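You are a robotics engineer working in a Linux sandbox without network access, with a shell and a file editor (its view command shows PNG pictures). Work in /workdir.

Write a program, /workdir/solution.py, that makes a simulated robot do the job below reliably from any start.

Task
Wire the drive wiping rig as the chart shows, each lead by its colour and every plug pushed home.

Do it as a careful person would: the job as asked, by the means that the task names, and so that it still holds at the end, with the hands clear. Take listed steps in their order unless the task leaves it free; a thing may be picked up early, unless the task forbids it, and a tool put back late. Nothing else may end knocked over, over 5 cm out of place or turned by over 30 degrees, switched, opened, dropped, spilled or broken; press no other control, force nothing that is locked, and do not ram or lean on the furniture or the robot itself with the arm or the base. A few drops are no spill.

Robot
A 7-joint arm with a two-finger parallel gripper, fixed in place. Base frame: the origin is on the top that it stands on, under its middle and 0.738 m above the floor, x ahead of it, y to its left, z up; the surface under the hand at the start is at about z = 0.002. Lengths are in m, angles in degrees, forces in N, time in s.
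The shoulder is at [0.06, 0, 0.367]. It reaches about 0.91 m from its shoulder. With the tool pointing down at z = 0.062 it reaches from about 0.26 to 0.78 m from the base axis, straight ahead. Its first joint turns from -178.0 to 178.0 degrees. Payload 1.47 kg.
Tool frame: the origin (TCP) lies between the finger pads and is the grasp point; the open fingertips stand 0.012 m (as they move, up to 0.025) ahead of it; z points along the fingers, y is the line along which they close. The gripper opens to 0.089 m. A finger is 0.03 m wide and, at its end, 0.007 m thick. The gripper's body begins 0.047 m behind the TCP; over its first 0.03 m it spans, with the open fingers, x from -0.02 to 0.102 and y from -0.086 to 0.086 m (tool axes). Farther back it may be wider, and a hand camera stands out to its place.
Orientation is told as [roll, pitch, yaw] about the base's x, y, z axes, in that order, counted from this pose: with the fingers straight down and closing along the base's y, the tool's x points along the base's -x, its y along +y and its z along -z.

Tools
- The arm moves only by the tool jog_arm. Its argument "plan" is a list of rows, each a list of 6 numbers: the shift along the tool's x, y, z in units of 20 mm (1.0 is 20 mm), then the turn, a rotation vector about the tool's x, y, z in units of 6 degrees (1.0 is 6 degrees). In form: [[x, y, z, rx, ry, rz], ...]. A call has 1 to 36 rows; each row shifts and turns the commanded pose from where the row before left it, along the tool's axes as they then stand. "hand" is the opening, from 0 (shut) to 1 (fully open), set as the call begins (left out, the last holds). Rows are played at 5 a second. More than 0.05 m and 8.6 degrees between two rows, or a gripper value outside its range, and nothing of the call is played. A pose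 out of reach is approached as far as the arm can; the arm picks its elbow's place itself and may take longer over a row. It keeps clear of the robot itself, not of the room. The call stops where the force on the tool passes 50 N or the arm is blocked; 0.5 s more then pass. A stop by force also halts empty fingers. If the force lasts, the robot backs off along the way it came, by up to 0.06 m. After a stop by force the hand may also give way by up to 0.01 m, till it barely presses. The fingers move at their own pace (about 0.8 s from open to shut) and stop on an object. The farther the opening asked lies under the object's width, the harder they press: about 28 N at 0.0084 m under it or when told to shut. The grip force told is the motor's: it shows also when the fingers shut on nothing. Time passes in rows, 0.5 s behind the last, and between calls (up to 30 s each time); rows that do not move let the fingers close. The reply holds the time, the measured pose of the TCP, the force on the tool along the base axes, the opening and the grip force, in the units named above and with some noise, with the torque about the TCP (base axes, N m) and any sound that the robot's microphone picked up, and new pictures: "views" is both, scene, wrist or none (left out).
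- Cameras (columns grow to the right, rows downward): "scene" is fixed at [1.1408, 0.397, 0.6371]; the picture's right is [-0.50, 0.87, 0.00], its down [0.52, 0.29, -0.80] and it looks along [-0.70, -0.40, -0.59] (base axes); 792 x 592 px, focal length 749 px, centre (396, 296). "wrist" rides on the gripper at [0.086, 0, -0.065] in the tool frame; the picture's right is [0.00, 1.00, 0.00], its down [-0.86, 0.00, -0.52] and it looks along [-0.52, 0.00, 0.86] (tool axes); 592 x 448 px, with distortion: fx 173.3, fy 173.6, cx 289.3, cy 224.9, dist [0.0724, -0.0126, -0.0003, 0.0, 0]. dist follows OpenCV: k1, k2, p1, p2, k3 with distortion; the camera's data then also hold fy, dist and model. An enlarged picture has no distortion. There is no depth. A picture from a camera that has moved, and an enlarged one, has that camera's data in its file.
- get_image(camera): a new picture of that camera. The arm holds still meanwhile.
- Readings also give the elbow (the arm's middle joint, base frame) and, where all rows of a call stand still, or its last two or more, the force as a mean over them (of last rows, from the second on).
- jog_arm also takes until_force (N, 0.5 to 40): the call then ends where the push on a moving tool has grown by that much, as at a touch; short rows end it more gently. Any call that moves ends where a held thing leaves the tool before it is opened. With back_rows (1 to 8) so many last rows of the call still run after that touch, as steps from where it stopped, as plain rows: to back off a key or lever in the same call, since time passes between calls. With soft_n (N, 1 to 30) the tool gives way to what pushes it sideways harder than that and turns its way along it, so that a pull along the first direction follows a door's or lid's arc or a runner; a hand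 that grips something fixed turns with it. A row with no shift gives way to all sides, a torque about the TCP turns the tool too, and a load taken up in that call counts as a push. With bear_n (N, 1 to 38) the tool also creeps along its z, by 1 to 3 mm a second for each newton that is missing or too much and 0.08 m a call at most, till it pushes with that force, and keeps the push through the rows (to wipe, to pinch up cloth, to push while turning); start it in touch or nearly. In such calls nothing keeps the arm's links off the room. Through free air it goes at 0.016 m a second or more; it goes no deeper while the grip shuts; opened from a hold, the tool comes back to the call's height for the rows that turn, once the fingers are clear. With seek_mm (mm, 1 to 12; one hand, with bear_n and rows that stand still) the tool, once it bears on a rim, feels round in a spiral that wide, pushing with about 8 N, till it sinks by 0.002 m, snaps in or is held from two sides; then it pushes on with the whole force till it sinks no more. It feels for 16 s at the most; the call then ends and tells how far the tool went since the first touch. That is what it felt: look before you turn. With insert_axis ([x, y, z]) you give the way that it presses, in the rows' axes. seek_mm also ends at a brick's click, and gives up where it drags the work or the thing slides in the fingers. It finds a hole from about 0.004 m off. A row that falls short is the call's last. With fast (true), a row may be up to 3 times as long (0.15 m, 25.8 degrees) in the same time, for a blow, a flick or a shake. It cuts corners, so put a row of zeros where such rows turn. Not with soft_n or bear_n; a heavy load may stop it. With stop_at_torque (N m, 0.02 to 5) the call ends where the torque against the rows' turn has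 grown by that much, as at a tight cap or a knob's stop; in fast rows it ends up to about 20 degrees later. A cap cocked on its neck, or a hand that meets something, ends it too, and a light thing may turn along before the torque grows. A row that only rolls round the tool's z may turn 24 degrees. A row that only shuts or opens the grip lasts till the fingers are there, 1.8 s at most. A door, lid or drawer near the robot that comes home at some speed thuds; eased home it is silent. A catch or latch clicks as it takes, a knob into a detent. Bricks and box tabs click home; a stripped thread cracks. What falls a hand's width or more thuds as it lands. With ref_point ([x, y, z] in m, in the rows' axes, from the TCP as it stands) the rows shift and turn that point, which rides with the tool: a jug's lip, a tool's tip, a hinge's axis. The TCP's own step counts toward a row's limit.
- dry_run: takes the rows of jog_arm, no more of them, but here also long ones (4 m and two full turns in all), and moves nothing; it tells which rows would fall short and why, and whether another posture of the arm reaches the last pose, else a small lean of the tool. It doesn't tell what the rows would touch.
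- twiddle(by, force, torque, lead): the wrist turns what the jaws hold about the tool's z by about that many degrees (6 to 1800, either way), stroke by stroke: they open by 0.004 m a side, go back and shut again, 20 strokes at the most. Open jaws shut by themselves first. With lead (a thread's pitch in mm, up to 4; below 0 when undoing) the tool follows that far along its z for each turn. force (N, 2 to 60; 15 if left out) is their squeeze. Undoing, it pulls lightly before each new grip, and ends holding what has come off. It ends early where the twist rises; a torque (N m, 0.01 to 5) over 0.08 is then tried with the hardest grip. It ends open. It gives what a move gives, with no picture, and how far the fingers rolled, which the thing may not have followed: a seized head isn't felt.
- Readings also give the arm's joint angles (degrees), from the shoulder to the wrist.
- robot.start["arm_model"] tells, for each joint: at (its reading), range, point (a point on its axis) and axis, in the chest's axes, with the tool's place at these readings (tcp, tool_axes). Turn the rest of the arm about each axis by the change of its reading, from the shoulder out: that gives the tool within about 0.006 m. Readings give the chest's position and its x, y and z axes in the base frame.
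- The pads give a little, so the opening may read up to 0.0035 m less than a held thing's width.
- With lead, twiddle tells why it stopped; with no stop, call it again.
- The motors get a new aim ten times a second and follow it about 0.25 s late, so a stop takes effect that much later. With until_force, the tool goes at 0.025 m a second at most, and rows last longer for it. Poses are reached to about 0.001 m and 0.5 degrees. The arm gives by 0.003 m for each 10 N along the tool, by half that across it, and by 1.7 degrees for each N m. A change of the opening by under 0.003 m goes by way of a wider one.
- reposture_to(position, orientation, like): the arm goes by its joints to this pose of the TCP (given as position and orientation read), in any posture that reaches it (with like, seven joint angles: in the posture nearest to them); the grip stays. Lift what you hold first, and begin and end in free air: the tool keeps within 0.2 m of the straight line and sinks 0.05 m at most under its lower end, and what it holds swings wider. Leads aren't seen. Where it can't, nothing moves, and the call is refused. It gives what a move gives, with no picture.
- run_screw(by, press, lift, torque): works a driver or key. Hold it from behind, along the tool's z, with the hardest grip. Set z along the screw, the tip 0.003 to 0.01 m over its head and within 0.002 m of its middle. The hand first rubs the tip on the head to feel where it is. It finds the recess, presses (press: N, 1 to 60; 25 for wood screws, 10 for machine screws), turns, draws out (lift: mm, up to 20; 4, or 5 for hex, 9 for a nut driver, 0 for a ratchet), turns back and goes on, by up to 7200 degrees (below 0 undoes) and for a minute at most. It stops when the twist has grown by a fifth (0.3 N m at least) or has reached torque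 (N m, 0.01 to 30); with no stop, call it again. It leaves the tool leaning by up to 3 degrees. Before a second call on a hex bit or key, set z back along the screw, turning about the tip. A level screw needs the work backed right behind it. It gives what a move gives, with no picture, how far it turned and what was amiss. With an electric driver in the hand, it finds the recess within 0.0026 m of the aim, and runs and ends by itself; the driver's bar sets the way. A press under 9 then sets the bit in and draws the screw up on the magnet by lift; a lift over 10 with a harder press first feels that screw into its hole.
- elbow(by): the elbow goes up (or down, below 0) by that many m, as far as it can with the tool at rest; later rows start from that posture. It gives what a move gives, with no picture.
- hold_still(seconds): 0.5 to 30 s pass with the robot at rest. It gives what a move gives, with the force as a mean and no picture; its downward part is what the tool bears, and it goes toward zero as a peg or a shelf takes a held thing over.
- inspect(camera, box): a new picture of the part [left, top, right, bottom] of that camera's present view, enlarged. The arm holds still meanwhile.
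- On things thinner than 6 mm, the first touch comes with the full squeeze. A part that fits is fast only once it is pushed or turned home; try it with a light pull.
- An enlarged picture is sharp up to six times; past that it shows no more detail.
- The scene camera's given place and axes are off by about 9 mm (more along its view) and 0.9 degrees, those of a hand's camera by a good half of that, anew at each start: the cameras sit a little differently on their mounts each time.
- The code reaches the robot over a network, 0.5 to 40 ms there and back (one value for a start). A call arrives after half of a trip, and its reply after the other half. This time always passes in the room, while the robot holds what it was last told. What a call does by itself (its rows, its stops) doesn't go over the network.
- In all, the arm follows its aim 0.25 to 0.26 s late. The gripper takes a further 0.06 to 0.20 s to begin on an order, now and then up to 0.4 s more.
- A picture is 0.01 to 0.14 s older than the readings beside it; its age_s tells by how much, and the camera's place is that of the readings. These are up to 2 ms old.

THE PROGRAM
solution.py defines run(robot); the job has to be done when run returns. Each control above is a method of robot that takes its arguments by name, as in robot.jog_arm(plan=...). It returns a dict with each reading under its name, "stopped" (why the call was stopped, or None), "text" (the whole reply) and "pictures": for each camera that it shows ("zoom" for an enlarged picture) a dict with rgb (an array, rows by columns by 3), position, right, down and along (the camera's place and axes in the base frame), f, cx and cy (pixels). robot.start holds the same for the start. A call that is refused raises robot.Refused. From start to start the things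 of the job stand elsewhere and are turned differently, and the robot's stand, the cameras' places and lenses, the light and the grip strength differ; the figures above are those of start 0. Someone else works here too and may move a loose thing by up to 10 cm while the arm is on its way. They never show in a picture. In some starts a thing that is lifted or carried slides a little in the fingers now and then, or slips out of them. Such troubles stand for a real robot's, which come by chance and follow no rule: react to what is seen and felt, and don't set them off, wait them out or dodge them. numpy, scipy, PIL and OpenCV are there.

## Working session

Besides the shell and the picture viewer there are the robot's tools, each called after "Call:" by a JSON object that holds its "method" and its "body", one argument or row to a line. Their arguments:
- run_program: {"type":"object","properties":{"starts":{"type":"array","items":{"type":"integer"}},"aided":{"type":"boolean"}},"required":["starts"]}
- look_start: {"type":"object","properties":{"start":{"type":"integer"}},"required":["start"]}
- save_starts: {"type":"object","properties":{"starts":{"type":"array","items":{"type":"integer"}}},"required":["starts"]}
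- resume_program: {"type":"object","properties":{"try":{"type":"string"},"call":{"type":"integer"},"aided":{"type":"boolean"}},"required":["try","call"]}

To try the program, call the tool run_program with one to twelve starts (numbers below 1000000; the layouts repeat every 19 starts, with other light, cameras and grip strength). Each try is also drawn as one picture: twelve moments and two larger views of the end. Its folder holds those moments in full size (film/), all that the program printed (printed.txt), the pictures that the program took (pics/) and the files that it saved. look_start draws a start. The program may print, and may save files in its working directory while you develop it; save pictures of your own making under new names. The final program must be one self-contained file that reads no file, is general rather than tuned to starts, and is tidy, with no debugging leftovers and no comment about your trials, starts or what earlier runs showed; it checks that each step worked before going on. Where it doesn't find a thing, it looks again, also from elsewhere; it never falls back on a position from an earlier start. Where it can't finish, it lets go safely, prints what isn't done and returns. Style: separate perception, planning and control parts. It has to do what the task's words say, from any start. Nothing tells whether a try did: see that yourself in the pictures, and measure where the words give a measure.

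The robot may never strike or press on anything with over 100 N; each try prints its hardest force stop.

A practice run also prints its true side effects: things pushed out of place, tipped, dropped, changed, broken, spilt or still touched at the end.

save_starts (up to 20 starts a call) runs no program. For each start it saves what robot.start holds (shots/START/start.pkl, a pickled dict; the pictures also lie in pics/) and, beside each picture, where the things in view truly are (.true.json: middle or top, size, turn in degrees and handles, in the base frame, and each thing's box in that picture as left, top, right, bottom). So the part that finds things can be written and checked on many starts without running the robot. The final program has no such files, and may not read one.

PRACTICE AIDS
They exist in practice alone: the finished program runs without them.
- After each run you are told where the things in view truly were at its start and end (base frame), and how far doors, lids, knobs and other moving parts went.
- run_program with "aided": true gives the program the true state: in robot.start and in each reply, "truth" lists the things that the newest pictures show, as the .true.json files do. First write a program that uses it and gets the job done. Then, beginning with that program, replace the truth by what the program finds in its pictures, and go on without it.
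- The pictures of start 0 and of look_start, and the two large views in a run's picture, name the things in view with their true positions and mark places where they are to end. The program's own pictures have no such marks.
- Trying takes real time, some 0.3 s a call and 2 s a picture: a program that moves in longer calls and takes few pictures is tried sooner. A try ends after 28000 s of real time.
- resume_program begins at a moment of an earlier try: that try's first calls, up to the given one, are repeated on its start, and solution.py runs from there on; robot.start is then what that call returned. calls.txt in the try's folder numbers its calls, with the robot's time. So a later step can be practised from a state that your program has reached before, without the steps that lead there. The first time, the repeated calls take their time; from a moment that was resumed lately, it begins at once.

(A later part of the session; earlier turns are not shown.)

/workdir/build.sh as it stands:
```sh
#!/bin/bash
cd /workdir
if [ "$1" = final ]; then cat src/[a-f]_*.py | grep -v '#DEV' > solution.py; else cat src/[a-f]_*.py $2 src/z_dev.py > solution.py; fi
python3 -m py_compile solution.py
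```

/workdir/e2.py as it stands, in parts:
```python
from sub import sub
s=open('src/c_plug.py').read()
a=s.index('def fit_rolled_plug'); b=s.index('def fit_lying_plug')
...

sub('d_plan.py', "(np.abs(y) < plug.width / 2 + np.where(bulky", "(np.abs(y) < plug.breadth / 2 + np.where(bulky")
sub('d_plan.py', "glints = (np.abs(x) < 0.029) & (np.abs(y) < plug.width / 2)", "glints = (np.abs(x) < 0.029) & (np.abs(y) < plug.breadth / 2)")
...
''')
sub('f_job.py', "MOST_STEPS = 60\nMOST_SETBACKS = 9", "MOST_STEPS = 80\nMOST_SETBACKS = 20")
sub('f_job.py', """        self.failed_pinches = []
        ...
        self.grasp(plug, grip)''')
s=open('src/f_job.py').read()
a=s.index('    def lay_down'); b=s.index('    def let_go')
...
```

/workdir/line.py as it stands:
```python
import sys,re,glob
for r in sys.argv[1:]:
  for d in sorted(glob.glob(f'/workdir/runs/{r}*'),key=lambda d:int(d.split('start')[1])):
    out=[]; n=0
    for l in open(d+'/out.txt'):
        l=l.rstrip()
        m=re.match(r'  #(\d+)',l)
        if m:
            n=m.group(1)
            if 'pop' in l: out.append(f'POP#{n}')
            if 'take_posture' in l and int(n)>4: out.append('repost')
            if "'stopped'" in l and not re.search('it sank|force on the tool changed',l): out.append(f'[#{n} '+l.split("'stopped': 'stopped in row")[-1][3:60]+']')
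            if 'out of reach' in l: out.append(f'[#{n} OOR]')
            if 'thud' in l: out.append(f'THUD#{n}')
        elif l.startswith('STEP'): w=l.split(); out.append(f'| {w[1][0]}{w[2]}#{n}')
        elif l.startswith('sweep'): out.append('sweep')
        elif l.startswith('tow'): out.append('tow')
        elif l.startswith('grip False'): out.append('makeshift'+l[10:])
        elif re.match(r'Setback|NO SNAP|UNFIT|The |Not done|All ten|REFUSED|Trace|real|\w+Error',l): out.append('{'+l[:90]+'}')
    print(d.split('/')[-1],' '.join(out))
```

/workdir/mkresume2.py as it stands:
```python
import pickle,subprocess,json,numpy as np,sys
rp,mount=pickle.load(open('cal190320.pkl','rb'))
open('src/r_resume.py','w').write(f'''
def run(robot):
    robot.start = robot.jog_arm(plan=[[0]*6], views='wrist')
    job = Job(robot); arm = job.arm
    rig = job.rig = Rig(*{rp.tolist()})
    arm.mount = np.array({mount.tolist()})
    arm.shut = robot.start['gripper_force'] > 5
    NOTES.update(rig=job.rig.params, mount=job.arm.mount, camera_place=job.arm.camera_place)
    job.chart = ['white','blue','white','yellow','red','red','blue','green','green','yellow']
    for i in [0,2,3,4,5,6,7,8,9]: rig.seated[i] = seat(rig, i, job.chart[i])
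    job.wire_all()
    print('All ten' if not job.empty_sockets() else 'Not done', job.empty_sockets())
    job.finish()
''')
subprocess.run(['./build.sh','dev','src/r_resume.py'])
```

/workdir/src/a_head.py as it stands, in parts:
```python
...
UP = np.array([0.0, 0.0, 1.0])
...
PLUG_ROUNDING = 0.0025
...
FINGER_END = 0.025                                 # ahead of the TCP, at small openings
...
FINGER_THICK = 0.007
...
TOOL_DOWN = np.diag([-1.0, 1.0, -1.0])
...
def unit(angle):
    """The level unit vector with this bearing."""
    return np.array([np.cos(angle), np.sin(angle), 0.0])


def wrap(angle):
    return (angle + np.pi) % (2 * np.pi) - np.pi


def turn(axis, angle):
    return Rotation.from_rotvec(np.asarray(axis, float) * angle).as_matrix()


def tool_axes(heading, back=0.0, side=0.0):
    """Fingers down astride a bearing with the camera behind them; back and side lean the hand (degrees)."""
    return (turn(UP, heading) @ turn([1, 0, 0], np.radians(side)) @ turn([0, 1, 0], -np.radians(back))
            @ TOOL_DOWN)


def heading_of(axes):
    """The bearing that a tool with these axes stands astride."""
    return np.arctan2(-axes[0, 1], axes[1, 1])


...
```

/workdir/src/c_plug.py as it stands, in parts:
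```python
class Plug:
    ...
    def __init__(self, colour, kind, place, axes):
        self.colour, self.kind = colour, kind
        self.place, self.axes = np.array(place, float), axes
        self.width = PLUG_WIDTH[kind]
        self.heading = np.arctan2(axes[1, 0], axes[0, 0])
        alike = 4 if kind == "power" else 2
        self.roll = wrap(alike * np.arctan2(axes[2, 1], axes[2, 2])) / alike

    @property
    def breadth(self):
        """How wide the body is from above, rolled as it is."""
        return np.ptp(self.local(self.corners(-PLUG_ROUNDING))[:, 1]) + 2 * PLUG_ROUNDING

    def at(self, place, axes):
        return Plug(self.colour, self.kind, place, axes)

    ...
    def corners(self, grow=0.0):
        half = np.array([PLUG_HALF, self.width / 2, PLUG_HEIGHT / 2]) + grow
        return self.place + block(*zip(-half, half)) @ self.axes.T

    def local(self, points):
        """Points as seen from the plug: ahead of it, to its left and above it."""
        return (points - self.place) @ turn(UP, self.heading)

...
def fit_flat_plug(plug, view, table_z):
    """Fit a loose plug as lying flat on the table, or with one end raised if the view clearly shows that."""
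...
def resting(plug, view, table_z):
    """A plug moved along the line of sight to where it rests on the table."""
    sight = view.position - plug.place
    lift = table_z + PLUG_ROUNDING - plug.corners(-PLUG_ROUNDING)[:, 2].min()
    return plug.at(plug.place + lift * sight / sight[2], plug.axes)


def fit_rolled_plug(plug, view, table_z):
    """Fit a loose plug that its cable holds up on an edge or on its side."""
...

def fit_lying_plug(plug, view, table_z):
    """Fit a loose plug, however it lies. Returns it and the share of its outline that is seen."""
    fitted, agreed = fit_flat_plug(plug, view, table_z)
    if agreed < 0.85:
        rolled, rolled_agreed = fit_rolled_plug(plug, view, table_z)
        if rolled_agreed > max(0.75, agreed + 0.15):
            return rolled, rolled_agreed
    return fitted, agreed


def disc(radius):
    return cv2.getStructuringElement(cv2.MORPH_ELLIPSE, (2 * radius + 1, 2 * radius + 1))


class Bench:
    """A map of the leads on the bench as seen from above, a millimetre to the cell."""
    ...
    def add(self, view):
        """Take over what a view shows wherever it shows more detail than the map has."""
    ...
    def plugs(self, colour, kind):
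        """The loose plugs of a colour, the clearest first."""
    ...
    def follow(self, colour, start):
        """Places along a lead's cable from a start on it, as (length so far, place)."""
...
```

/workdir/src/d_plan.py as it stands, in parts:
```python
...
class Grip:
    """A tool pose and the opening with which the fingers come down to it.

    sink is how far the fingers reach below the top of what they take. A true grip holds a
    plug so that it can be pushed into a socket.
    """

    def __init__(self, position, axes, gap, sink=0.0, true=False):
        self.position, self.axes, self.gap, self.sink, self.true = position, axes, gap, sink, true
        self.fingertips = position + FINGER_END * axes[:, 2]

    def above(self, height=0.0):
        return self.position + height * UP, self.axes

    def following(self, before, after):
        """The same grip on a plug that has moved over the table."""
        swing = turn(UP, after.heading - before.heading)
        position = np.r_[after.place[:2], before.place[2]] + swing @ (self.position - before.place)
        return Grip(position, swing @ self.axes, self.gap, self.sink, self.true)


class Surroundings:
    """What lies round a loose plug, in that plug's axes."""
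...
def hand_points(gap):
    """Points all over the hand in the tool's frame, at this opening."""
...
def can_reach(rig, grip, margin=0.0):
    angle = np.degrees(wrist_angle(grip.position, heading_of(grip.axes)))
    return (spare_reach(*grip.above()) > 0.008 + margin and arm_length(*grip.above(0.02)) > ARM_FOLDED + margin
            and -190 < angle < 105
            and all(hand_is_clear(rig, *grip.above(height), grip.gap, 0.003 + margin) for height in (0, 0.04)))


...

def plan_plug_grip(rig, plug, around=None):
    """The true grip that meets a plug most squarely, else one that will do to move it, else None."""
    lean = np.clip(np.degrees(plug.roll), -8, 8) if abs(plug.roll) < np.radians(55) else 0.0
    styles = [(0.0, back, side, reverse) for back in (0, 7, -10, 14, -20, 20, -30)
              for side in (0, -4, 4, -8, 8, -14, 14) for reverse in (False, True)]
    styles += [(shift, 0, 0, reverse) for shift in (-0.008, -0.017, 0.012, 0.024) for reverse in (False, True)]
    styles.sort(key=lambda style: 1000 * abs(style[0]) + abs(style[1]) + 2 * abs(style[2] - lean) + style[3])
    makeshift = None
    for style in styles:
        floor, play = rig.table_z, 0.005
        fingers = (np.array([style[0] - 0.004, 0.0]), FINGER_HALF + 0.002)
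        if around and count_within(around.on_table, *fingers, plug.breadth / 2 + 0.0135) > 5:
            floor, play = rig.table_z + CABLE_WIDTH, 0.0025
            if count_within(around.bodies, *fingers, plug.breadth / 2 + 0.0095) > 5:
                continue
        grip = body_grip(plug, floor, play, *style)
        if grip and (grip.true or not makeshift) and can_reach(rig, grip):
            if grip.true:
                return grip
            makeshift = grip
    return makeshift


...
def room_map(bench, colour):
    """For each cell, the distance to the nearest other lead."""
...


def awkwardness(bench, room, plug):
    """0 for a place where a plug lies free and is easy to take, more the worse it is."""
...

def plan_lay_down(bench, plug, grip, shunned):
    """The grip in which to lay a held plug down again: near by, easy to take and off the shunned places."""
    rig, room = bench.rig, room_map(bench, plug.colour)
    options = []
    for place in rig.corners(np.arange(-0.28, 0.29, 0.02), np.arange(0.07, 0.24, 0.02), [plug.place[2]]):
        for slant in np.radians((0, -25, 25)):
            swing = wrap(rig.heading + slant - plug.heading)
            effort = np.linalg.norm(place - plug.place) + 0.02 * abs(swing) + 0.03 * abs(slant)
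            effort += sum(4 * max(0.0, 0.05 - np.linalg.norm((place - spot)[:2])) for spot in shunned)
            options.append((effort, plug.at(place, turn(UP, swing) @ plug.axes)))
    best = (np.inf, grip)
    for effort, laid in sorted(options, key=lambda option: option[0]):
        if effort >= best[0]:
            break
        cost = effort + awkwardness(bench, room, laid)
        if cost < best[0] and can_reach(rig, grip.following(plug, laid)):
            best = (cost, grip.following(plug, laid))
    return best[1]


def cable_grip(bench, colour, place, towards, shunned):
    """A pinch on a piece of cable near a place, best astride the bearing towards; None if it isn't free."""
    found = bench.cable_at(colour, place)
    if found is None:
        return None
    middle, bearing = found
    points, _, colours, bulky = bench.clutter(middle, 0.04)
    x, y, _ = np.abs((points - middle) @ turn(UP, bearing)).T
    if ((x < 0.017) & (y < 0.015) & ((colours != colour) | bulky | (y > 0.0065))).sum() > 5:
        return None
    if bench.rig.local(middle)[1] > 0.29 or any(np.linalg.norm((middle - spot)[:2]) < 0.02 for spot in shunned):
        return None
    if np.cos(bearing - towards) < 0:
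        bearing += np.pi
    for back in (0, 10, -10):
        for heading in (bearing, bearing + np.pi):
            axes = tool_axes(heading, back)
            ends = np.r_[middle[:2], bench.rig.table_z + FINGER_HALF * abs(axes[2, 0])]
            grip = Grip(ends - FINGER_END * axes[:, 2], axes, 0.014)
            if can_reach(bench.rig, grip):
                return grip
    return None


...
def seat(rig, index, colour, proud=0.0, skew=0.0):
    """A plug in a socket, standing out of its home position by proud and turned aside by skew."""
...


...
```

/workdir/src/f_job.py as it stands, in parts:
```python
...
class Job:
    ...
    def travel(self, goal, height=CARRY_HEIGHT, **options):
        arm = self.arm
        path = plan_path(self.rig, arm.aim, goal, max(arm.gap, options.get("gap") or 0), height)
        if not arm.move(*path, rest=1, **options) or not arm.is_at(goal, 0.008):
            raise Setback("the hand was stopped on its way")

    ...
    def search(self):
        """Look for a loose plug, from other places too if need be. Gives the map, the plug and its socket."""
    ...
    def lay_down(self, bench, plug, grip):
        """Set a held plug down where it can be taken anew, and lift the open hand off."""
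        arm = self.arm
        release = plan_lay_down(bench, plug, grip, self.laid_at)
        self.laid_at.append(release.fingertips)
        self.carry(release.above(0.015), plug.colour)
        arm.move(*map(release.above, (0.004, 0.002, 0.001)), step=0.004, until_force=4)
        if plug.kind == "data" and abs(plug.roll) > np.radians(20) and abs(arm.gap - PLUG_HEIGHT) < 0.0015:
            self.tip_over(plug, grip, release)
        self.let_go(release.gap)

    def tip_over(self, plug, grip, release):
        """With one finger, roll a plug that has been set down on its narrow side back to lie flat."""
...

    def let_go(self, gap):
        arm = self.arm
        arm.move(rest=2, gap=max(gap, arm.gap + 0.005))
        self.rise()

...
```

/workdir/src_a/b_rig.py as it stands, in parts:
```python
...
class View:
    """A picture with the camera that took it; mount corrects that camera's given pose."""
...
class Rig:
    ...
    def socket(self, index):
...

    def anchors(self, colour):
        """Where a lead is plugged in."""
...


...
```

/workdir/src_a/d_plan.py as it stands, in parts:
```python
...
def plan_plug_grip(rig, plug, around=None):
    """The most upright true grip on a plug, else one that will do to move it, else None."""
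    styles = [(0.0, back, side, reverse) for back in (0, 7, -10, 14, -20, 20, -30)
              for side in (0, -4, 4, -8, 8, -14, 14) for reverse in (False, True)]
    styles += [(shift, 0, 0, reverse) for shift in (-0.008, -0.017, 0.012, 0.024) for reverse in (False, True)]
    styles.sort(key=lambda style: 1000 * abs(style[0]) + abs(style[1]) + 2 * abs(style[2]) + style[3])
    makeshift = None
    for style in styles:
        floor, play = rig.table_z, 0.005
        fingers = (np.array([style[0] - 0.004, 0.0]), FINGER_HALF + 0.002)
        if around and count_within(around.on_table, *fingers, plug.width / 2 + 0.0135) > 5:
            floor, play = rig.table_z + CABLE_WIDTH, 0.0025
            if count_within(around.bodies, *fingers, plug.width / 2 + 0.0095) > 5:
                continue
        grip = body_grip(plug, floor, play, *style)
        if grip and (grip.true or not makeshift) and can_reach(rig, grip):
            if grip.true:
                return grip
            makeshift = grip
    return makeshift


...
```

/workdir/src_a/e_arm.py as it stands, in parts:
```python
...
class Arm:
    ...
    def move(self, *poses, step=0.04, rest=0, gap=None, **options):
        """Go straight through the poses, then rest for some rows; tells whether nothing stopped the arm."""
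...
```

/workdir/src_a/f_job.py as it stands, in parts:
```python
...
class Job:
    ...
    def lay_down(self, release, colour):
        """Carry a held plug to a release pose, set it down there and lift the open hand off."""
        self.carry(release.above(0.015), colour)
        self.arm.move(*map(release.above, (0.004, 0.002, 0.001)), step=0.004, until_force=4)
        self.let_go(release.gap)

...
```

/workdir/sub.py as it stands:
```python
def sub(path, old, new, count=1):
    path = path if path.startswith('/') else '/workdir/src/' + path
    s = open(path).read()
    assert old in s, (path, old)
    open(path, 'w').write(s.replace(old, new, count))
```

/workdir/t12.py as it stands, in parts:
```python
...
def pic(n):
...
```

View /workdir/v/m.jpg

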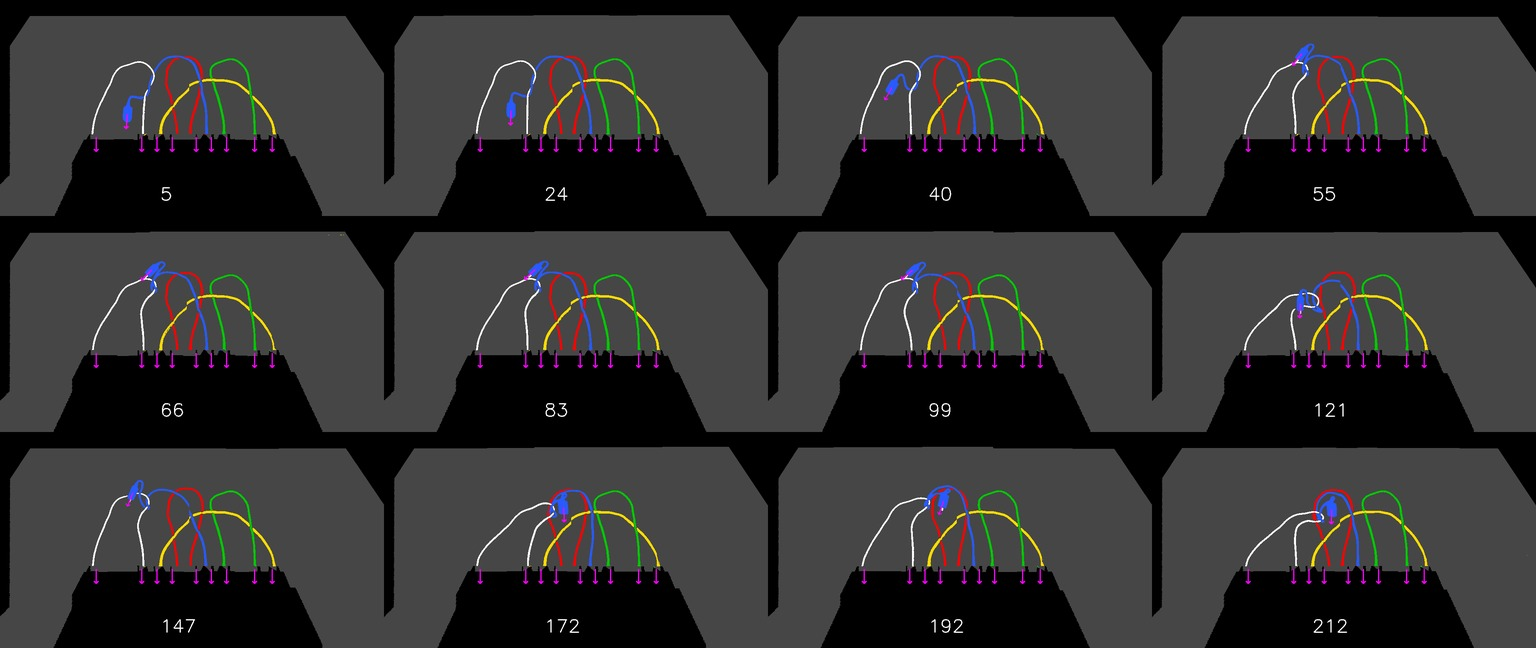

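```bash
cd /workdir && for r in 011 012 015; do python3 line.py $r | awk '{n=gsub(/makeshift/,"");t=gsub(/ tow/,"");s=gsub(/Setback/,""); printf "%s m%d t%d s%d; ", $1, n,t,s}'; echo; done; python3 - <<'EOF'
import re,glob
for f in sorted(glob.glob('/workdir/runs/01[125]*/out.txt')):
    L=open(f).read().split('\n')
    for i,l in enumerate(L):
        if l.startswith('grip False'):
            st=[x for x in L[:i] if x.startswith('STEP')][-1]
            print(f.split('/')[-2],st,re.search(r'o\[.*?\]',L[i-1]).group(0),l)
EOF
python3 t13.py
```

```text
011_start26 m0 t0 s1; 011_start27 m1 t2 s3; 011_start28 m1 t1 s0; 011_start29 m0 t0 s1; 011_start30 m2 t2 s0; 011_start31 m1 t0 s0; 011_start32 m0 t2 s0; 011_start33 m1 t1 s2; 011_start34 m0 t0 s0; 011_start35 m1 t1 s0; 011_start36 m1 t0 s0; 011_start37 m0 t0 s1; 
012_start1001 m0 t2 s0; 012_start2002 m0 t0 s0; 012_start3003 m0 t5 s6; 012_start4004 m0 t1 s0; 012_start5005 m1 t0 s1; 012_start6006 m1 t0 s0; 012_start7007 m0 t0 s0; 012_start8008 m0 t2 s0; 012_start9009 m1 t1 s0; 012_start10010 m1 t1 s0; 012_start11011 m0 t0 s0; 012_start12012 m0 t0 s0; 
015_start57 m1 t0 s6; 015_start58 m0 t2 s4; 015_start59 m2 t0 s2; 015_start60 m1 t1 s2; 015_start61 m2 t1 s4; 015_start62 m1 t0 s5; 015_start63 m1 t1 s4; 015_start64 m0 t0 s4; 015_start67 m0 t1 s5; 015_start70 m1 t2 s4; 
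011_start27 STEP green 8 [379.   7.  10.] phi 42.0 o[-4.7, 29.9, 129.8] grip False 18.0
011_start28 STEP white 0 [-338.   78.   10.] phi -34.0 o[-14.3, -13.7, -116.1] grip False 16.0
011_start30 STEP green 8 [189. 163.   9.] phi 66.0 o[0.0, -0.1, -69.5] grip False 18.0
011_start30 STEP green 7 [182. 132.   9.] phi 42.0 o[0.4, -0.1, -90.9] grip False 18.1
011_start31 STEP green 8 [320. 108.  10.] phi 30.0 o[-8.9, 29.6, 115.2] grip False 18.3
011_start33 STEP green 8 [220.  78.   9.] phi 62.0 o[0.0, -0.2, -22.7] grip False 18.1
011_start35 STEP white 2 [-219.   45.    9.] phi -30.0 o[0.0, 0.1, -121.3] grip False 15.3
011_start36 STEP green 8 [290. 134.  10.] phi 26.0 o[-8.1, 10.0, 114.0] grip False 18.5
012_start10010 STEP white 2 [-218.   44.   10.] phi -30.0 o[-0.3, -0.1, -122.4] grip False 15.0
012_start5005 STEP green 8 [380.   6.  10.] phi 42.0 o[-4.7, 30.0, 129.8] grip False 18.1
012_start6006 STEP green 8 [292.  86.   9.] phi 18.0 o[14.0, 0.0, -75.0] grip False 18.9
012_start9009 STEP green 8 [352.  51.   9.] phi 34.0 o[4.3, -19.9, -57.3] grip False 18.6
015_start57 STEP green 7 [169.  62.  10.] phi -10.0 o[0.2, -0.1, -98.1] grip False 18.1
015_start59 STEP green 8 [292.  87.   9.] phi 18.0 o[14.2, -0.1, -74.2] grip False 19.6
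015_start59 STEP white 2 [-313.   73.    9.] phi 2.0 o[-7.9, 9.7, -85.2] grip False 15.9
015_start60 STEP green 8 [353.  51.  10.] phi 34.0 o[8.4, -13.7, -59.3] grip False 18.6
015_start61 STEP green 8 [290. 155.   8.] phi 6.0 o[13.9, -0.1, -88.8] grip False 20.1
015_start61 STEP green 7 [130. 141.   8.] phi -38.0 o[0.1, 0.2, -128.0] grip False 17.8
015_start62 STEP white 0 [-309.   85.   10.] phi 6.0 o[-4.1, 10.2, -77.0] grip False 15.4
015_start63 STEP blue 1 [-205.   62.    9.] phi -54.0 o[0.4, 0.1, -144.5] grip False 18.2
015_start70 STEP blue 6 [-44.  50.  10.] phi 18.0 o[0.2, 0.0, -117.1] grip False 18.1
(array([0., 0., 0.]), array([ 8., -0., -6.]), 28, False) (array([0., 0., 0.]), array([ 8., -0., -6.]), 28, False)Traceback (most recent call last):
  File "/workdir/t13.py", line 13, in <module>
    g=plan_plug_grip(rig,p,ar); r=plan_lay_down(b,p,g); print(rig.local(p.place),rig.local(r.fingertips))
                                  ~~~~~~~~~~~~~^^^^^^^
TypeError: plan_lay_down() missing 1 required positional argument: 'shunned'
```

```bash
cd /workdir && cat > e3.py <<'EOF'
from sub import sub
sub('c_plug.py', "np.ptp(self.local(self.corners(-PLUG_ROUNDING))[:, 1]) + 2 * PLUG_ROUNDING", "np.ptp(self.local(self.corners())[:, 1])")
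sub('c_plug.py', """) / alike

""", """) / alike
        self.rolled = abs(self.roll) > np.radians(10)

""")
sub('c_plug.py', "lift = table_z + PLUG_ROUNDING - plug.corners(-PLUG_ROUNDING)[:, 2].min()", "lift = table_z - plug.corners()[:, 2].min()")
s=open('src/c_plug.py').read()
a=s.index('def fit_lying_plug'); b=s.index('def disc(')
s=s[:a]+'''def fit_lying_plug(plug, view, table_z):
    """Fit a loose plug, however it lies. Returns it and the share of its outline that is seen."""
    level = plug.at(plug.place, plug.axes @ turn([1, 0, 0], -plug.roll))
    fitted, agreed = fit_flat_plug(level, view, table_z)
    if agreed < 0.85 or plug.rolled:
        rolled, rolled_agreed = fit_rolled_plug(plug, view, table_z)
        if rolled_agreed > (agreed if plug.rolled else max(0.75, agreed + 0.15)):
            return rolled, rolled_agreed
    return fitted, agreed


'''+s[b:]
open('src/c_plug.py','w').write(s)

sub('d_plan.py', '''    plug so that it can be pushed into a socket.
''', '''    plug so that it can be pushed into a socket. way is the line along which they come down.
''')
sub('d_plan.py', '''sink=0.0, true=False):
        self.position, self.axes, self.gap, self.sink, self.true = position, axes, gap, sink, true
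''', '''sink=0.0, true=False, way=UP):
        self.position, self.axes, self.gap, self.sink, self.true, self.way = position, axes, gap, sink, true, way
''')
sub('d_plan.py', "return self.position + height * UP, self.axes", "return self.position + height * self.way, self.axes")
sub('d_plan.py', "self.gap, self.sink, self.true)\n", "self.gap, self.sink, self.true, swing @ self.way)\n")
sub('d_plan.py', '''def plan_plug_grip(rig, plug, around=None):
    """The true grip that meets a plug most squarely, else one that will do to move it, else None."""
    lean = np.clip(np.degrees(plug.roll), -8, 8) if abs(plug.roll) < np.radians(55) else 0.0
''', '''def leaning_grip(rig, plug):
    """A true grip that comes in aslant to meet a rolled plug squarely, or None if there is no room for it."""
    for short in np.radians((0, 4, 8, 12)):
        side = plug.roll - np.sign(plug.roll) * short
        axes = tool_axes(plug.heading, side=np.degrees(side))
        gap, way = np.ptp(plug.corners() @ axes[:, 1]) + 0.006, axes[:, 2] / axes[2, 2]
        rise = max(rig.table_z + 0.001 + (gap / 2 + FINGER_THICK) * abs(np.sin(side)) - plug.place[2], -0.005)
        ends = plug.place - 0.004 * unit(plug.heading) + rise * way
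        grip = Grip(ends - FINGER_END * axes[:, 2], axes, gap, 0.015 - rise, True, way)
        if rise < 0.002 and can_reach(rig, grip):
            return grip
    return None


def plan_plug_grip(rig, plug, around=None):
    """The true grip that meets a plug most squarely, else one that will do to move it, else None."""
    grip = leaning_grip(rig, plug) if plug.rolled else None
    if grip:
        return grip
''')
sub('d_plan.py', "2 * abs(style[2] - lean)", "2 * abs(style[2])")
s=open('src/d_plan.py').read()
a=s.index('def plan_lay_down'); b=s.index('def cable_grip(')
s=s[:a]+'''def unrolled(rig, plug, grip):
    """The grip on a rolled plug with the hand leaned over, so as to set the plug down flatter."""
    forward = unit(plug.heading)
    lean = np.arcsin(np.cross(UP, forward) @ grip.axes[:, 2])
    spin = turn(forward, np.clip(lean - plug.roll, -np.radians(28), np.radians(28)) - lean)
    position, axes = plug.place + spin @ (grip.position - plug.place), spin @ grip.axes
    lift = rig.table_z + 0.001 - (position + hand_points(grip.gap) @ axes.T)[:, 2].min()
    return Grip(position + lift * UP, axes, grip.gap)


def plan_lay_down(bench, plug, grip, shunned):
    """The grip in which to lay a held plug down again: near by, easy to take and off the shunned places.

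    A cable that is pushed back on itself buckles and rolls its plug over, so it is rather drawn out.
    """
    rig, room = bench.rig, room_map(bench, plug.colour)
    cable = [place for length, place in bench.follow(plug.colour, plug.place) if 0.05 < length < 0.13]
    onward = plug.place - cable[-1] if cable else unit(plug.heading)
    options = []
    for place in rig.corners(np.arange(-0.28, 0.29, 0.02), np.arange(0.07, 0.24, 0.02), [plug.place[2]]):
        for slant in np.radians((0, -25, 25, -50, 50)):
            swing = wrap(rig.heading + slant - plug.heading)
            laid = plug.at(place, turn(UP, swing) @ plug.axes)
            effort = np.linalg.norm(place - plug.place) + 0.02 * abs(swing) + 0.03 * abs(slant)
            effort += sum(4 * max(0.0, 0.03 - np.linalg.norm((place - spot)[:2])) for spot in shunned)
            if plug.rolled or rig.anchors(plug.colour):
                tail_shift = place - plug.place - 0.05 * (laid.axes - plug.axes)[:, 0]
                effort += 3 * max(0.0, 0.04 * plug.rolled - tail_shift @ onward / np.linalg.norm(onward))
            options.append((effort, laid))
    best = (np.inf, grip)
    if plug.rolled:
        grip = unrolled(rig, plug, grip)
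    for effort, laid in sorted(options, key=lambda option: option[0]):
        if effort >= best[0]:
            break
        cost = effort + awkwardness(bench, room, laid.at(laid.place, turn(UP, laid.heading)))
        if cost < best[0] and can_reach(rig, grip.following(plug, laid)):
            best = (cost, grip.following(plug, laid))
    return best[1]


'''+s[b:]
open('src/d_plan.py','w').write(s)
s=open('src/f_job.py').read()
a=s.index('        if plug.kind == "data" and abs(plug.roll)'); b=s.index('    def let_go')
s=s[:a]+'''        self.let_go(release.gap)

'''+s[b:]
open('src/f_job.py','w').write(s)
sub('f_job.py','''        arm = self.arm
        release = plan_lay_down''','''        release = plan_lay_down''')
sub('f_job.py','''        arm.move(*map(release.above''','''        self.arm.move(*map(release.above''')
EOF
python3 e3.py; cat > t13.py <<'EOF'
from t12 import *
chart=['white','blue','white','yellow','red','red','blue','green','green','yellow']
for i in range(10):
    if i!=1: rig.seated[i]=seat(rig,i,chart[i])
for ns in ((246,248,250),(262,264,266),(302,305,307),(320,322,324)):
    b=Bench(rig)
    for n in ns: b.add(View(pic(n),mount))
    p,a=fit_lying_plug(b.plugs('blue','data')[0],View(pic(n),mount),rig.table_z)
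    ar=Surroundings(b,p)
    def desc(g):
        e=Rotation.from_matrix(turn(UP,-p.heading)@g.axes@TOOL_DOWN).as_euler('xyz',degrees=True)
        return e.round(),(p.local(g.fingertips)*1000).round(1),round(g.gap*1000),g.true
    g=plan_plug_grip(rig,p,ar); print(n,round(np.degrees(p.roll)),desc(g))
    t=time.time(); r=plan_lay_down(b,p,g,[]); print('   ',rig.local(p.place).round(3),np.degrees(p.heading).round(),rig.local(r.fingertips).round(3),np.degrees(heading_of(r.axes)).round(),desc(r)[0],round(time.time()-t,1))
EOF
python3 t13.py
```

```text
250 0 (array([0., 0., 0.]), array([ 8., -0., -6.]), 28, False)
    [-0.146  0.058  0.008] -140.0 [-0.16   0.082  0.002] -90.0 [ 0.  0. 50.] 0.1
266 37 (array([29.,  0.,  0.]), array([-4. ,  0.8, -1.5]), 27, True)
    [-0.141  0.077  0.013] -95.0 [-0.163  0.092  0.004] -40.0 [-8.  0. 55.] 0.2
307 90 (array([0., 0., 0.]), array([-4., -0., -7.]), 20, True)
    [-0.072  0.097  0.015] -76.0 [-0.145  0.092  0.009] -65.0 [-28.   0.  11.] 0.2
324 17 (array([17.,  0.,  0.]), array([-4. ,  1.5, -5. ]), 25, True)
    [-0.044  0.109  0.012] -100.0 [-0.12   0.114  0.001] -90.0 [-0.  0. 10.] 0.3
```

```bash
cd /workdir && cat > e4.py <<'EOF'
from sub import sub
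sub('c_plug.py', "lift = table_z - plug.corners()[:, 2].min()", "lift = table_z + PLUG_ROUNDING - plug.corners(-PLUG_ROUNDING)[:, 2].min()")
sub('d_plan.py', """    onward = plug.place - cable[-1] if cable else unit(plug.heading)
""", """    onward = np.arctan2(*(plug.place - cable[-1])[1::-1]) if cable else plug.heading
""")
sub('d_plan.py', """                tail_shift = place - plug.place - 0.05 * (laid.axes - plug.axes)[:, 0]
                effort += 3 * max(0.0, 0.04 * plug.rolled - tail_shift @ onward / np.linalg.norm(onward))
""", """                bent = abs(wrap(laid.heading - onward)) - abs(wrap(plug.heading - onward))
                effort += 3 * max(0.0, 0.05 * plug.rolled + 0.02 * bent - (place - plug.place) @ unit(onward))
""")
EOF
python3 e4.py; python3 t13.py; python3 mkresume2.py
```

```text
250 0 (array([0., 0., 0.]), array([ 8., -0., -6.]), 28, False)
    [-0.146  0.058  0.008] -140.0 [-0.186  0.085  0.002] -140.0 [0. 0. 0.] 0.2
266 37 (array([29.,  0.,  0.]), array([-4. ,  0.2, -0.4]), 27, True)
    [-0.141  0.076  0.011] -94.0 [-0.178  0.094  0.004] -115.0 [ -8.   0. -20.] 0.3
307 80 (array([0., 0., 0.]), array([-4. ,  0. , -6.8]), 23, True)
    [-0.073  0.097  0.013] -76.0 [-0.163  0.094  0.01 ] -90.0 [-28.   0. -14.] 0.2
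324 29 (array([29.,  0.,  0.]), array([-4. ,  0.2, -0.4]), 25, True)
    [-0.044  0.109  0.011] -99.0 [-0.12   0.114  0.001] -90.0 [0. 0. 9.] 0.2
```

Call:
{"method": "resume_program", "body": {
  "try": "016_start190320",
  "call": 224,
  "aided": true
}}

```text
start 190320: the program ran to its end; ended at 431 s after 30 calls; force stops 0; side effects: none; picture: runs/019_start190320/film.png
truly, at the start (base frame, m): green data lead middle [0.793, 0.107, 0.005]; green lead plug middle [0.842, -0.017, 0.01], turned -175.0 degrees; green lead plug middle [0.766, -0.024, 0.01], turned -175.0 degrees; yellow power lead middle [0.669, 0.077, 0.005]; yellow lead plug middle [0.694, -0.054, 0.01], turned 174.0 degrees; yellow lead plug middle [0.618, -0.046, 0.01], turned 174.0 degrees; red power lead middle [0.519, 0.125, 0.005]; red lead plug middle [0.565, -0.001, 0.01], turned -176.0 degrees; red lead plug middle [0.489, -0.005, 0.01], turned -176.0 degrees; blue data lead middle [0.382, 0.073, 0.005]; blue lead plug middle [0.432, -0.05, 0.01], turned -175.0 degrees; blue lead plug middle [0.356, -0.057, 0.01], turned -174.0 degrees; white power lead middle [0.343, 0.064, 0.006]; white lead plug middle [0.307, -0.068, 0.01], turned 151.0 degrees; white lead plug middle [0.245, -0.021, 0.01], turned 149.0 degrees; wiring chart middle [0.493, -0.357, 0.135], turned 180.0 degrees
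truly, at the end (base frame, m): green data lead middle [0.65, 0.022, 0.017]; green lead plug middle [0.703, -0.101, 0.038], turned -180.0 degrees; green lead plug middle [0.633, -0.101, 0.037], turned -179.0 degrees; yellow power lead middle [0.604, 0.003, 0.021]; yellow lead plug middle [0.747, -0.102, 0.038], turned -179.0 degrees; yellow lead plug middle [0.459, -0.102, 0.038], turned 179.0 degrees; red power lead middle [0.527, 0.023, 0.017]; red lead plug middle [0.557, -0.102, 0.038], turned -180.0 degrees; red lead plug middle [0.497, -0.102, 0.038], turned -180.0 degrees; blue data lead middle [0.467, 0.004, 0.019]; blue lead plug middle [0.595, -0.101, 0.038], turned -179.0 degrees; blue lead plug middle [0.351, -0.101, 0.039], turned -179.0 degrees; white power lead middle [0.36, 0.016, 0.018]; white lead plug middle [0.421, -0.102, 0.038], turned -180.0 degrees; white lead plug middle [0.307, -0.102, 0.038], turned -180.0 degrees; wiring chart middle [0.493, -0.357, 0.135], turned 180.0 degrees
```

```bash
cd /workdir; python3 line.py 019; head -50 runs/019_start190320/out.txt | cut -c1-190
```

```text
019_start190320 | b1#5 sweep {All ten []} {real time 78}
  #1 <module>/_run_code t378 p[385.3 -31.9  88.7] o[0.0, 0.0, -89.9] F[-0.   0.2  0. ] g28.0 j-10,-100 
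  #2 travel/survey t380 p[388.8  21.3 236.8] o[0.0, 0.1, -90.0] F[ 0.6  0.2 -0.8] g29.5 j-6,-84 
  #3 survey/search inspect 
  #4 travel/survey t383 p[687.4  21.8 235.3] o[-0.1, 0.1, -90.0] F[ 0.3 -0.2 -0.4] g29.5 j-6,-90 
  #5 survey/search inspect 
  costs [('b', 1, np.float64(-0.13))]
STEP blue 1 [-142.   72.    8.] phi -6.0
  #6 travel/pick_up t387 p[385.  -37.3 101.5] o[0.0, 0.1, -96.1] F[-0.1 -0.1 -0.2] g28.4 j-8,-93 
  #7 sight_plug/pick_up inspect 
sight blue [385.  -35.1  11.4] h-94 pitch3.3 roll37 a0.96 | err [-1.4 -0.5 -1.4] h266.0 tilt90
sweep [ -0. -10.   0.]
  #8 travel/come_down t389 p[355.1 -28.1  85.9] o[28.9, -0.1, -94.2] F[0.3 0.  0. ] g0.3 j25,-105 
  #9 come_down/pick_up t393 p[364.1 -27.6  50.6] o[28.9, -0.1, -94.6] F[-0.1  1.1  0.9] g0.3 j9,-97 
  #10 come_down/pick_up t394 p[364.1 -27.6  50.6] o[28.9, -0.1, -94.6] F[-0.   0.1  0.4] g27.0 j9,-97 
  #11 line_up/pick_up inspect 
sight blue [386.1 -36.2  10.8] h-95 pitch1.3 roll34 a1.00 | err [-0.4  0.7 -2.1] h266.0 tilt90
  #12 settle/line_up t395 p[365.5 -29.8  50.5] o[28.9, 0.0, -95.1] F[ 0.2  0.4 -0.2] g27.0 j8,-97 
  #13 grasp/pick_up t397 p[375.4 -31.2  33.2] o[28.8, 0.0, -95.1] F[-0.2 -0.7 -0.6] g27.0 j8,-97 
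  #14 grasp/pick_up t399 p[375.4 -31.2  33.3] o[28.8, -0.1, -95.1] F[-0.   0.   0.2] g18.5 j8,-97 
grip True 18.5
  #15 pick_up/wire t402 p[378.3   3.7  37.4] o[28.8, 0.0, -95.1] F[0.2 0.  0.3] g18.5 j12,-94 
  #16 travel/carry t407 p[350.6 -31.8  88.1] o[-0.1, 1.0, -90.0] F[-0.3 -0.1 -0.4] g18.5 j12,-98 
  #17 travel/carry t410 p[349.4 -71.1  62.9] o[-0.1, 1.0, -89.9] F[ 0.2  0.3 -0.8] g18.5 j6,-103 
  #18 sight_held/insert inspect 
expected blue [349.4 -74.6  37.8] h-90 pitch0.0 roll-0 a0.00 | err [-0.9 -0.6 -2.2] h270.0 tilt88
held blue [348.9 -72.8  40.8] h-90 pitch4.2 roll-0 a0.75 | err [-2.7 -1.   1.1] h270.0 tilt88
  #19 settle/insert t411 p[350.4 -79.6  61.6] o[-0.2, 1.0, -89.9] F[ 0.4  0.7 -0.3] g18.5 j4,-106 
  #20 push_home/insert t419 p[350.7 -93.   61.7] o[-0.8, 1.8, -89.2] F[0.4 7.5 1.3] g17.9 j6,-110 {'stopped': 'stopped in row 3: it sank and bears again, or is held from two sides; ', 'the t
pushed blue [350.4 -96.2  36.5] h-89 pitch-0.8 roll-1 a-0.66
  #21 let_go/push_home t420 p[350.8 -93.   61.7] o[-0.8, 1.7, -89.2] F[-0.   0.2  0. ] g25.9 j6,-110 
  #22 rise/let_go t421 p[350.9 -92.9  88.9] o[-0.8, 1.7, -89.3] F[-0.1  0.5 -0.1] g25.9 j7,-112 
  #23 travel/sight_seats t423 p[ 357.8 -110.5  114.9] o[0.0, 0.2, -89.7] F[ 0.3  0.6 -0.1] g88.6 j6,-111 
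  #24 sight_seats/check_seats inspect 
seat 0 proud -0.1 white [306.3 -95.6  36.1] h-89 pitch1.2 roll-2 a0.92 | err [-1.4 -0.6 -1.8] h-90.0 tilt90
seat 1 proud -0.0 blue [349.5 -95.5  36.2] h-91 pitch-0.3 roll-7 a0.97 | err [-1.  -1.5 -2.8] h-89.0 tilt88
seat 2 proud 0.0 white [420.2 -95.4  36.2] h-90 pitch0.6 roll0 a0.94 | err [-1.6 -0.8 -1.7] h-90.0 tilt90
  #25 travel/sight_seats t425 p[ 528.9 -111.4  115. ] o[-0.2, 0.2, -90.1] F[-0.4 -0.4  0.6] g88.6 j6,-100 
  #26 sight_seats/check_seats inspect 
seat 3 proud 0.0 yellow [458.4 -95.4  36.3] h-90 pitch0.1 roll-2 a0.95 | err [-1.6 -0.6 -1.6] h269.0 tilt90
seat 4 proud -0.0 red [496.1 -95.4  36.2] h-89 pitch1.0 roll-2 a0.97 | err [-1.6 -0.8 -1.7] h-90.0 tilt90
seat 5 proud 0.1 red [556.2 -95.2  36.2] h-90 pitch0.5 roll0 a0.94 | err [-1.8 -0.8 -1.8] h-90.0 tilt90
seat 6 proud 0.1 blue [593.9 -95.2  36.1] h-90 pitch1.1 roll2 a0.96 | err [-1.3 -1.1 -1.8] h-89.0 tilt90
  #27 travel/sight_seats t427 p[ 693.6 -110.1  113.5] o[-0.2, 0.1, -90.1] F[0.6 1.2 0.3] g88.6 j6,-96 
  #28 sight_seats/check_seats inspect 
seat 7 proud 0.7 green [632.4 -94.6  36. ] h-90 pitch1.6 roll-4 a0.96 | err [-1.9 -0.5 -0.9] h-89.0 tilt93
seat 8 proud 0.2 green [702.2 -95.   36.3] h-89 pitch0.2 roll1 a1.00 | err [-1.5 -0.7 -1.7] h-90.0 tilt91
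seat 9 proud 0.1 yellow [745.9 -95.   36.2] h-90 pitch1.5 roll1 a0.93 | err [-2.  -1.1 -1.6] h-89.0 tilt91
All ten []
  #29 rise/finish t429 p[ 693.4 -111.7  198.6] o[-0.1, 0.1, -90.1] F[-0.3 -0.9  0.1] g88.6 j7,-97 
  #30 finish t431 p[475.3  38.3 278.9] o[-0.1, 0.0, -90.2] F[0.2 0.9 0.4] g88.6 j14,-86 
```

```bash
cd /workdir && head -4 runs/017_start190320/calls.txt; wc -l runs/017_start190320/calls.txt; grep -n " 46[67]\.[0-9] s" runs/017_start190320/calls.txt
```

```text
1 3.3 s jog_arm
2 5.6 s jog_arm
3 11.3 s reposture_to
4 13.3 s jog_arm
581 runs/017_start190320/calls.txt
275:275 466.8 s jog_arm
```

Call:
{"method": "resume_program", "body": {
  "try": "016_start190320",
  "call": 213,
  "aided": true
}}

```text
start 190320: the program ran to its end; ended at 423 s after 45 calls; force stops 0; side effects: none; picture: runs/020_start190320/film.png
truly, at the start (base frame, m): green data lead middle [0.793, 0.107, 0.005]; green lead plug middle [0.842, -0.017, 0.01], turned -175.0 degrees; green lead plug middle [0.766, -0.024, 0.01], turned -175.0 degrees; yellow power lead middle [0.669, 0.077, 0.005]; yellow lead plug middle [0.694, -0.054, 0.01], turned 174.0 degrees; yellow lead plug middle [0.618, -0.046, 0.01], turned 174.0 degrees; red power lead middle [0.519, 0.125, 0.005]; red lead plug middle [0.565, -0.001, 0.01], turned -176.0 degrees; red lead plug middle [0.489, -0.005, 0.01], turned -176.0 degrees; blue data lead middle [0.382, 0.073, 0.005]; blue lead plug middle [0.432, -0.05, 0.01], turned -175.0 degrees; blue lead plug middle [0.356, -0.057, 0.01], turned -174.0 degrees; white power lead middle [0.343, 0.064, 0.006]; white lead plug middle [0.307, -0.068, 0.01], turned 151.0 degrees; white lead plug middle [0.245, -0.021,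 0.01], turned 149.0 degrees; wiring chart middle [0.493, -0.357, 0.135], turned 180.0 degrees
truly, at the end (base frame, m): green data lead middle [0.65, 0.022, 0.017]; green lead plug middle [0.703, -0.101, 0.038], turned -180.0 degrees; green lead plug middle [0.633, -0.101, 0.037], turned -179.0 degrees; yellow power lead middle [0.604, 0.003, 0.021]; yellow lead plug middle [0.747, -0.102, 0.038], turned -179.0 degrees; yellow lead plug middle [0.459, -0.102, 0.038], turned 179.0 degrees; red power lead middle [0.527, 0.023, 0.017]; red lead plug middle [0.557, -0.102, 0.038], turned -180.0 degrees; red lead plug middle [0.497, -0.102, 0.038], turned -180.0 degrees; blue data lead middle [0.47, 0.01, 0.021]; blue lead plug middle [0.595, -0.101, 0.038], turned -179.0 degrees; blue lead plug middle [0.351, -0.101, 0.039], turned -180.0 degrees; white power lead middle [0.359, 0.015, 0.02]; white lead plug middle [0.421, -0.102, 0.038], turned -179.0 degrees; white lead plug middle [0.307, -0.102, 0.038], turned -180.0 degrees; wiring chart middle [0.493, -0.357, 0.135], turned 180.0 degrees
```

Call:
{"method": "resume_program", "body": {
  "try": "017_start190320",
  "call": 275,
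  "aided": true
}}

```text
start 190320: the program ran to its end; ended at 596 s after 71 calls; force stops 0; side effects: none; picture: runs/021_start190320/film.png
truly, at the start (base frame, m): green data lead middle [0.793, 0.107, 0.005]; green lead plug middle [0.842, -0.017, 0.01], turned -175.0 degrees; green lead plug middle [0.766, -0.024, 0.01], turned -175.0 degrees; yellow power lead middle [0.669, 0.077, 0.005]; yellow lead plug middle [0.694, -0.054, 0.01], turned 174.0 degrees; yellow lead plug middle [0.618, -0.046, 0.01], turned 174.0 degrees; red power lead middle [0.519, 0.125, 0.005]; red lead plug middle [0.565, -0.001, 0.01], turned -176.0 degrees; red lead plug middle [0.489, -0.005, 0.01], turned -176.0 degrees; blue data lead middle [0.382, 0.073, 0.005]; blue lead plug middle [0.432, -0.05, 0.01], turned -175.0 degrees; blue lead plug middle [0.356, -0.057, 0.01], turned -174.0 degrees; white power lead middle [0.343, 0.064, 0.006]; white lead plug middle [0.307, -0.068, 0.01], turned 151.0 degrees; white lead plug middle [0.245, -0.021, 0.01], turned 149.0 degrees; wiring chart middle [0.493, -0.357, 0.135], turned 180.0 degrees
truly, at the end (base frame, m): green data lead middle [0.65, 0.022, 0.017]; green lead plug middle [0.703, -0.101, 0.038], turned -180.0 degrees; green lead plug middle [0.633, -0.101, 0.037], turned -179.0 degrees; yellow power lead middle [0.604, 0.003, 0.022]; yellow lead plug middle [0.747, -0.102, 0.038], turned -179.0 degrees; yellow lead plug middle [0.459, -0.102, 0.038], turned 179.0 degrees; red power lead middle [0.527, 0.024, 0.017]; red lead plug middle [0.557, -0.102, 0.038], turned -180.0 degrees; red lead plug middle [0.497, -0.102, 0.038], turned -180.0 degrees; blue data lead middle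 [0.461, -0.013, 0.021]; blue lead plug middle [0.595, -0.101, 0.038], turned -179.0 degrees; blue lead plug middle [0.351, -0.101, 0.039], turned -180.0 degrees; white power lead middle [0.363, -0.015, 0.017]; white lead plug middle [0.421, -0.102, 0.038], turned 179.0 degrees; white lead plug middle [0.307, -0.102, 0.038], turned 180.0 degrees; wiring chart middle [0.493, -0.357, 0.135], turned 180.0 degrees
```

```bash
cd /workdir; python3 line.py 020 021; grep -hE "^sight|^grip|Setback|^tow|lay_down/wire" runs/02[01]_start190320/out.txt | cut -c1-125 | head -50
```

```text
020_start190320 | b1#5 makeshift 17.9 | b1#21 {All ten []} {real time 106}
021_start190320 | b1#5 sweep makeshift 23.2 | b1#24 sweep makeshift 22.2 | b1#42 sweep repost {All ten []} {real time 181}
sight blue [380.7 -53.8   7.7] h-140 pitch0.0 roll-0 a1.00 | err [-1.1 -0.9 -2.3] h220.0 tilt90
sight blue [380.6 -54.1   7.7] h-140 pitch0.0 roll-0 a1.00 | err [-0.8 -0.7 -2.3] h220.0 tilt90
grip False 17.9
  #15 lay_down/wire t380 p[341.6 -29.8  29. ] o[0.0, 0.1, -115.0] F[ 0.2 -0.3 -0.2] g17.9 j2,-79 
sight blue [353.6 -36.4   9.8] h-129 pitch-4.1 roll0 a1.00 | err [-1.5 -1.4 -1.5] h231.0 tilt82
sight blue [353.3 -37.1   9.3] h-129 pitch-6.8 roll0 a1.00 | err [-0.8 -1.3 -2.2] h231.0 tilt82
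grip True 18.0
sight blue [439.1 112.3  10.7] h-126 pitch-3.2 roll80 a0.96 | err [-1.  -1.4 -2.6] h220.0 tilt87
sight blue [438.8 111.7  10.6] h-126 pitch-2.8 roll81 a0.97 | err [-0.4 -1.3 -2.6] h221.0 tilt87
grip False 23.2
  #18 lay_down/wire t500 p[435.6 111.8  35.9] o[-28.2, 0.2, -139.7] F[ 0.5 -0.5  1.1] g23.2 j-22,-75 {'stopped': 'stopped in 
sight blue [428.3 123.1  11.7] h-138 pitch3.5 roll53 a0.93 | err [-0.7 -0.8 -2. ] h222.0 tilt90
sight blue [428.1 123.   11.7] h-138 pitch3.4 roll53 a0.91 | err [-0.5 -0.9 -2. ] h222.0 tilt90
grip False 22.2
  #36 lay_down/wire t537 p[376.2  33.1  43.8] o[-28.0, -0.2, -140.1] F[-0.2 -1.2  2.2] g22.2 j-29,-85 {'stopped': 'stopped in
sight blue [357.6  34.9  12.6] h-132 pitch-14.9 roll16 a1.00 | err [ 1.1 -0.8 -4.6] h222.0 tilt68
sight blue [358.7  33.9  12.9] h-135 pitch-18.2 roll12 a0.95 | err [ 1.   0.5 -4.6] h222.0 tilt69
grip True 17.9
```

```bash
cd /workdir && ./build.sh
```

```text
(no output)
```

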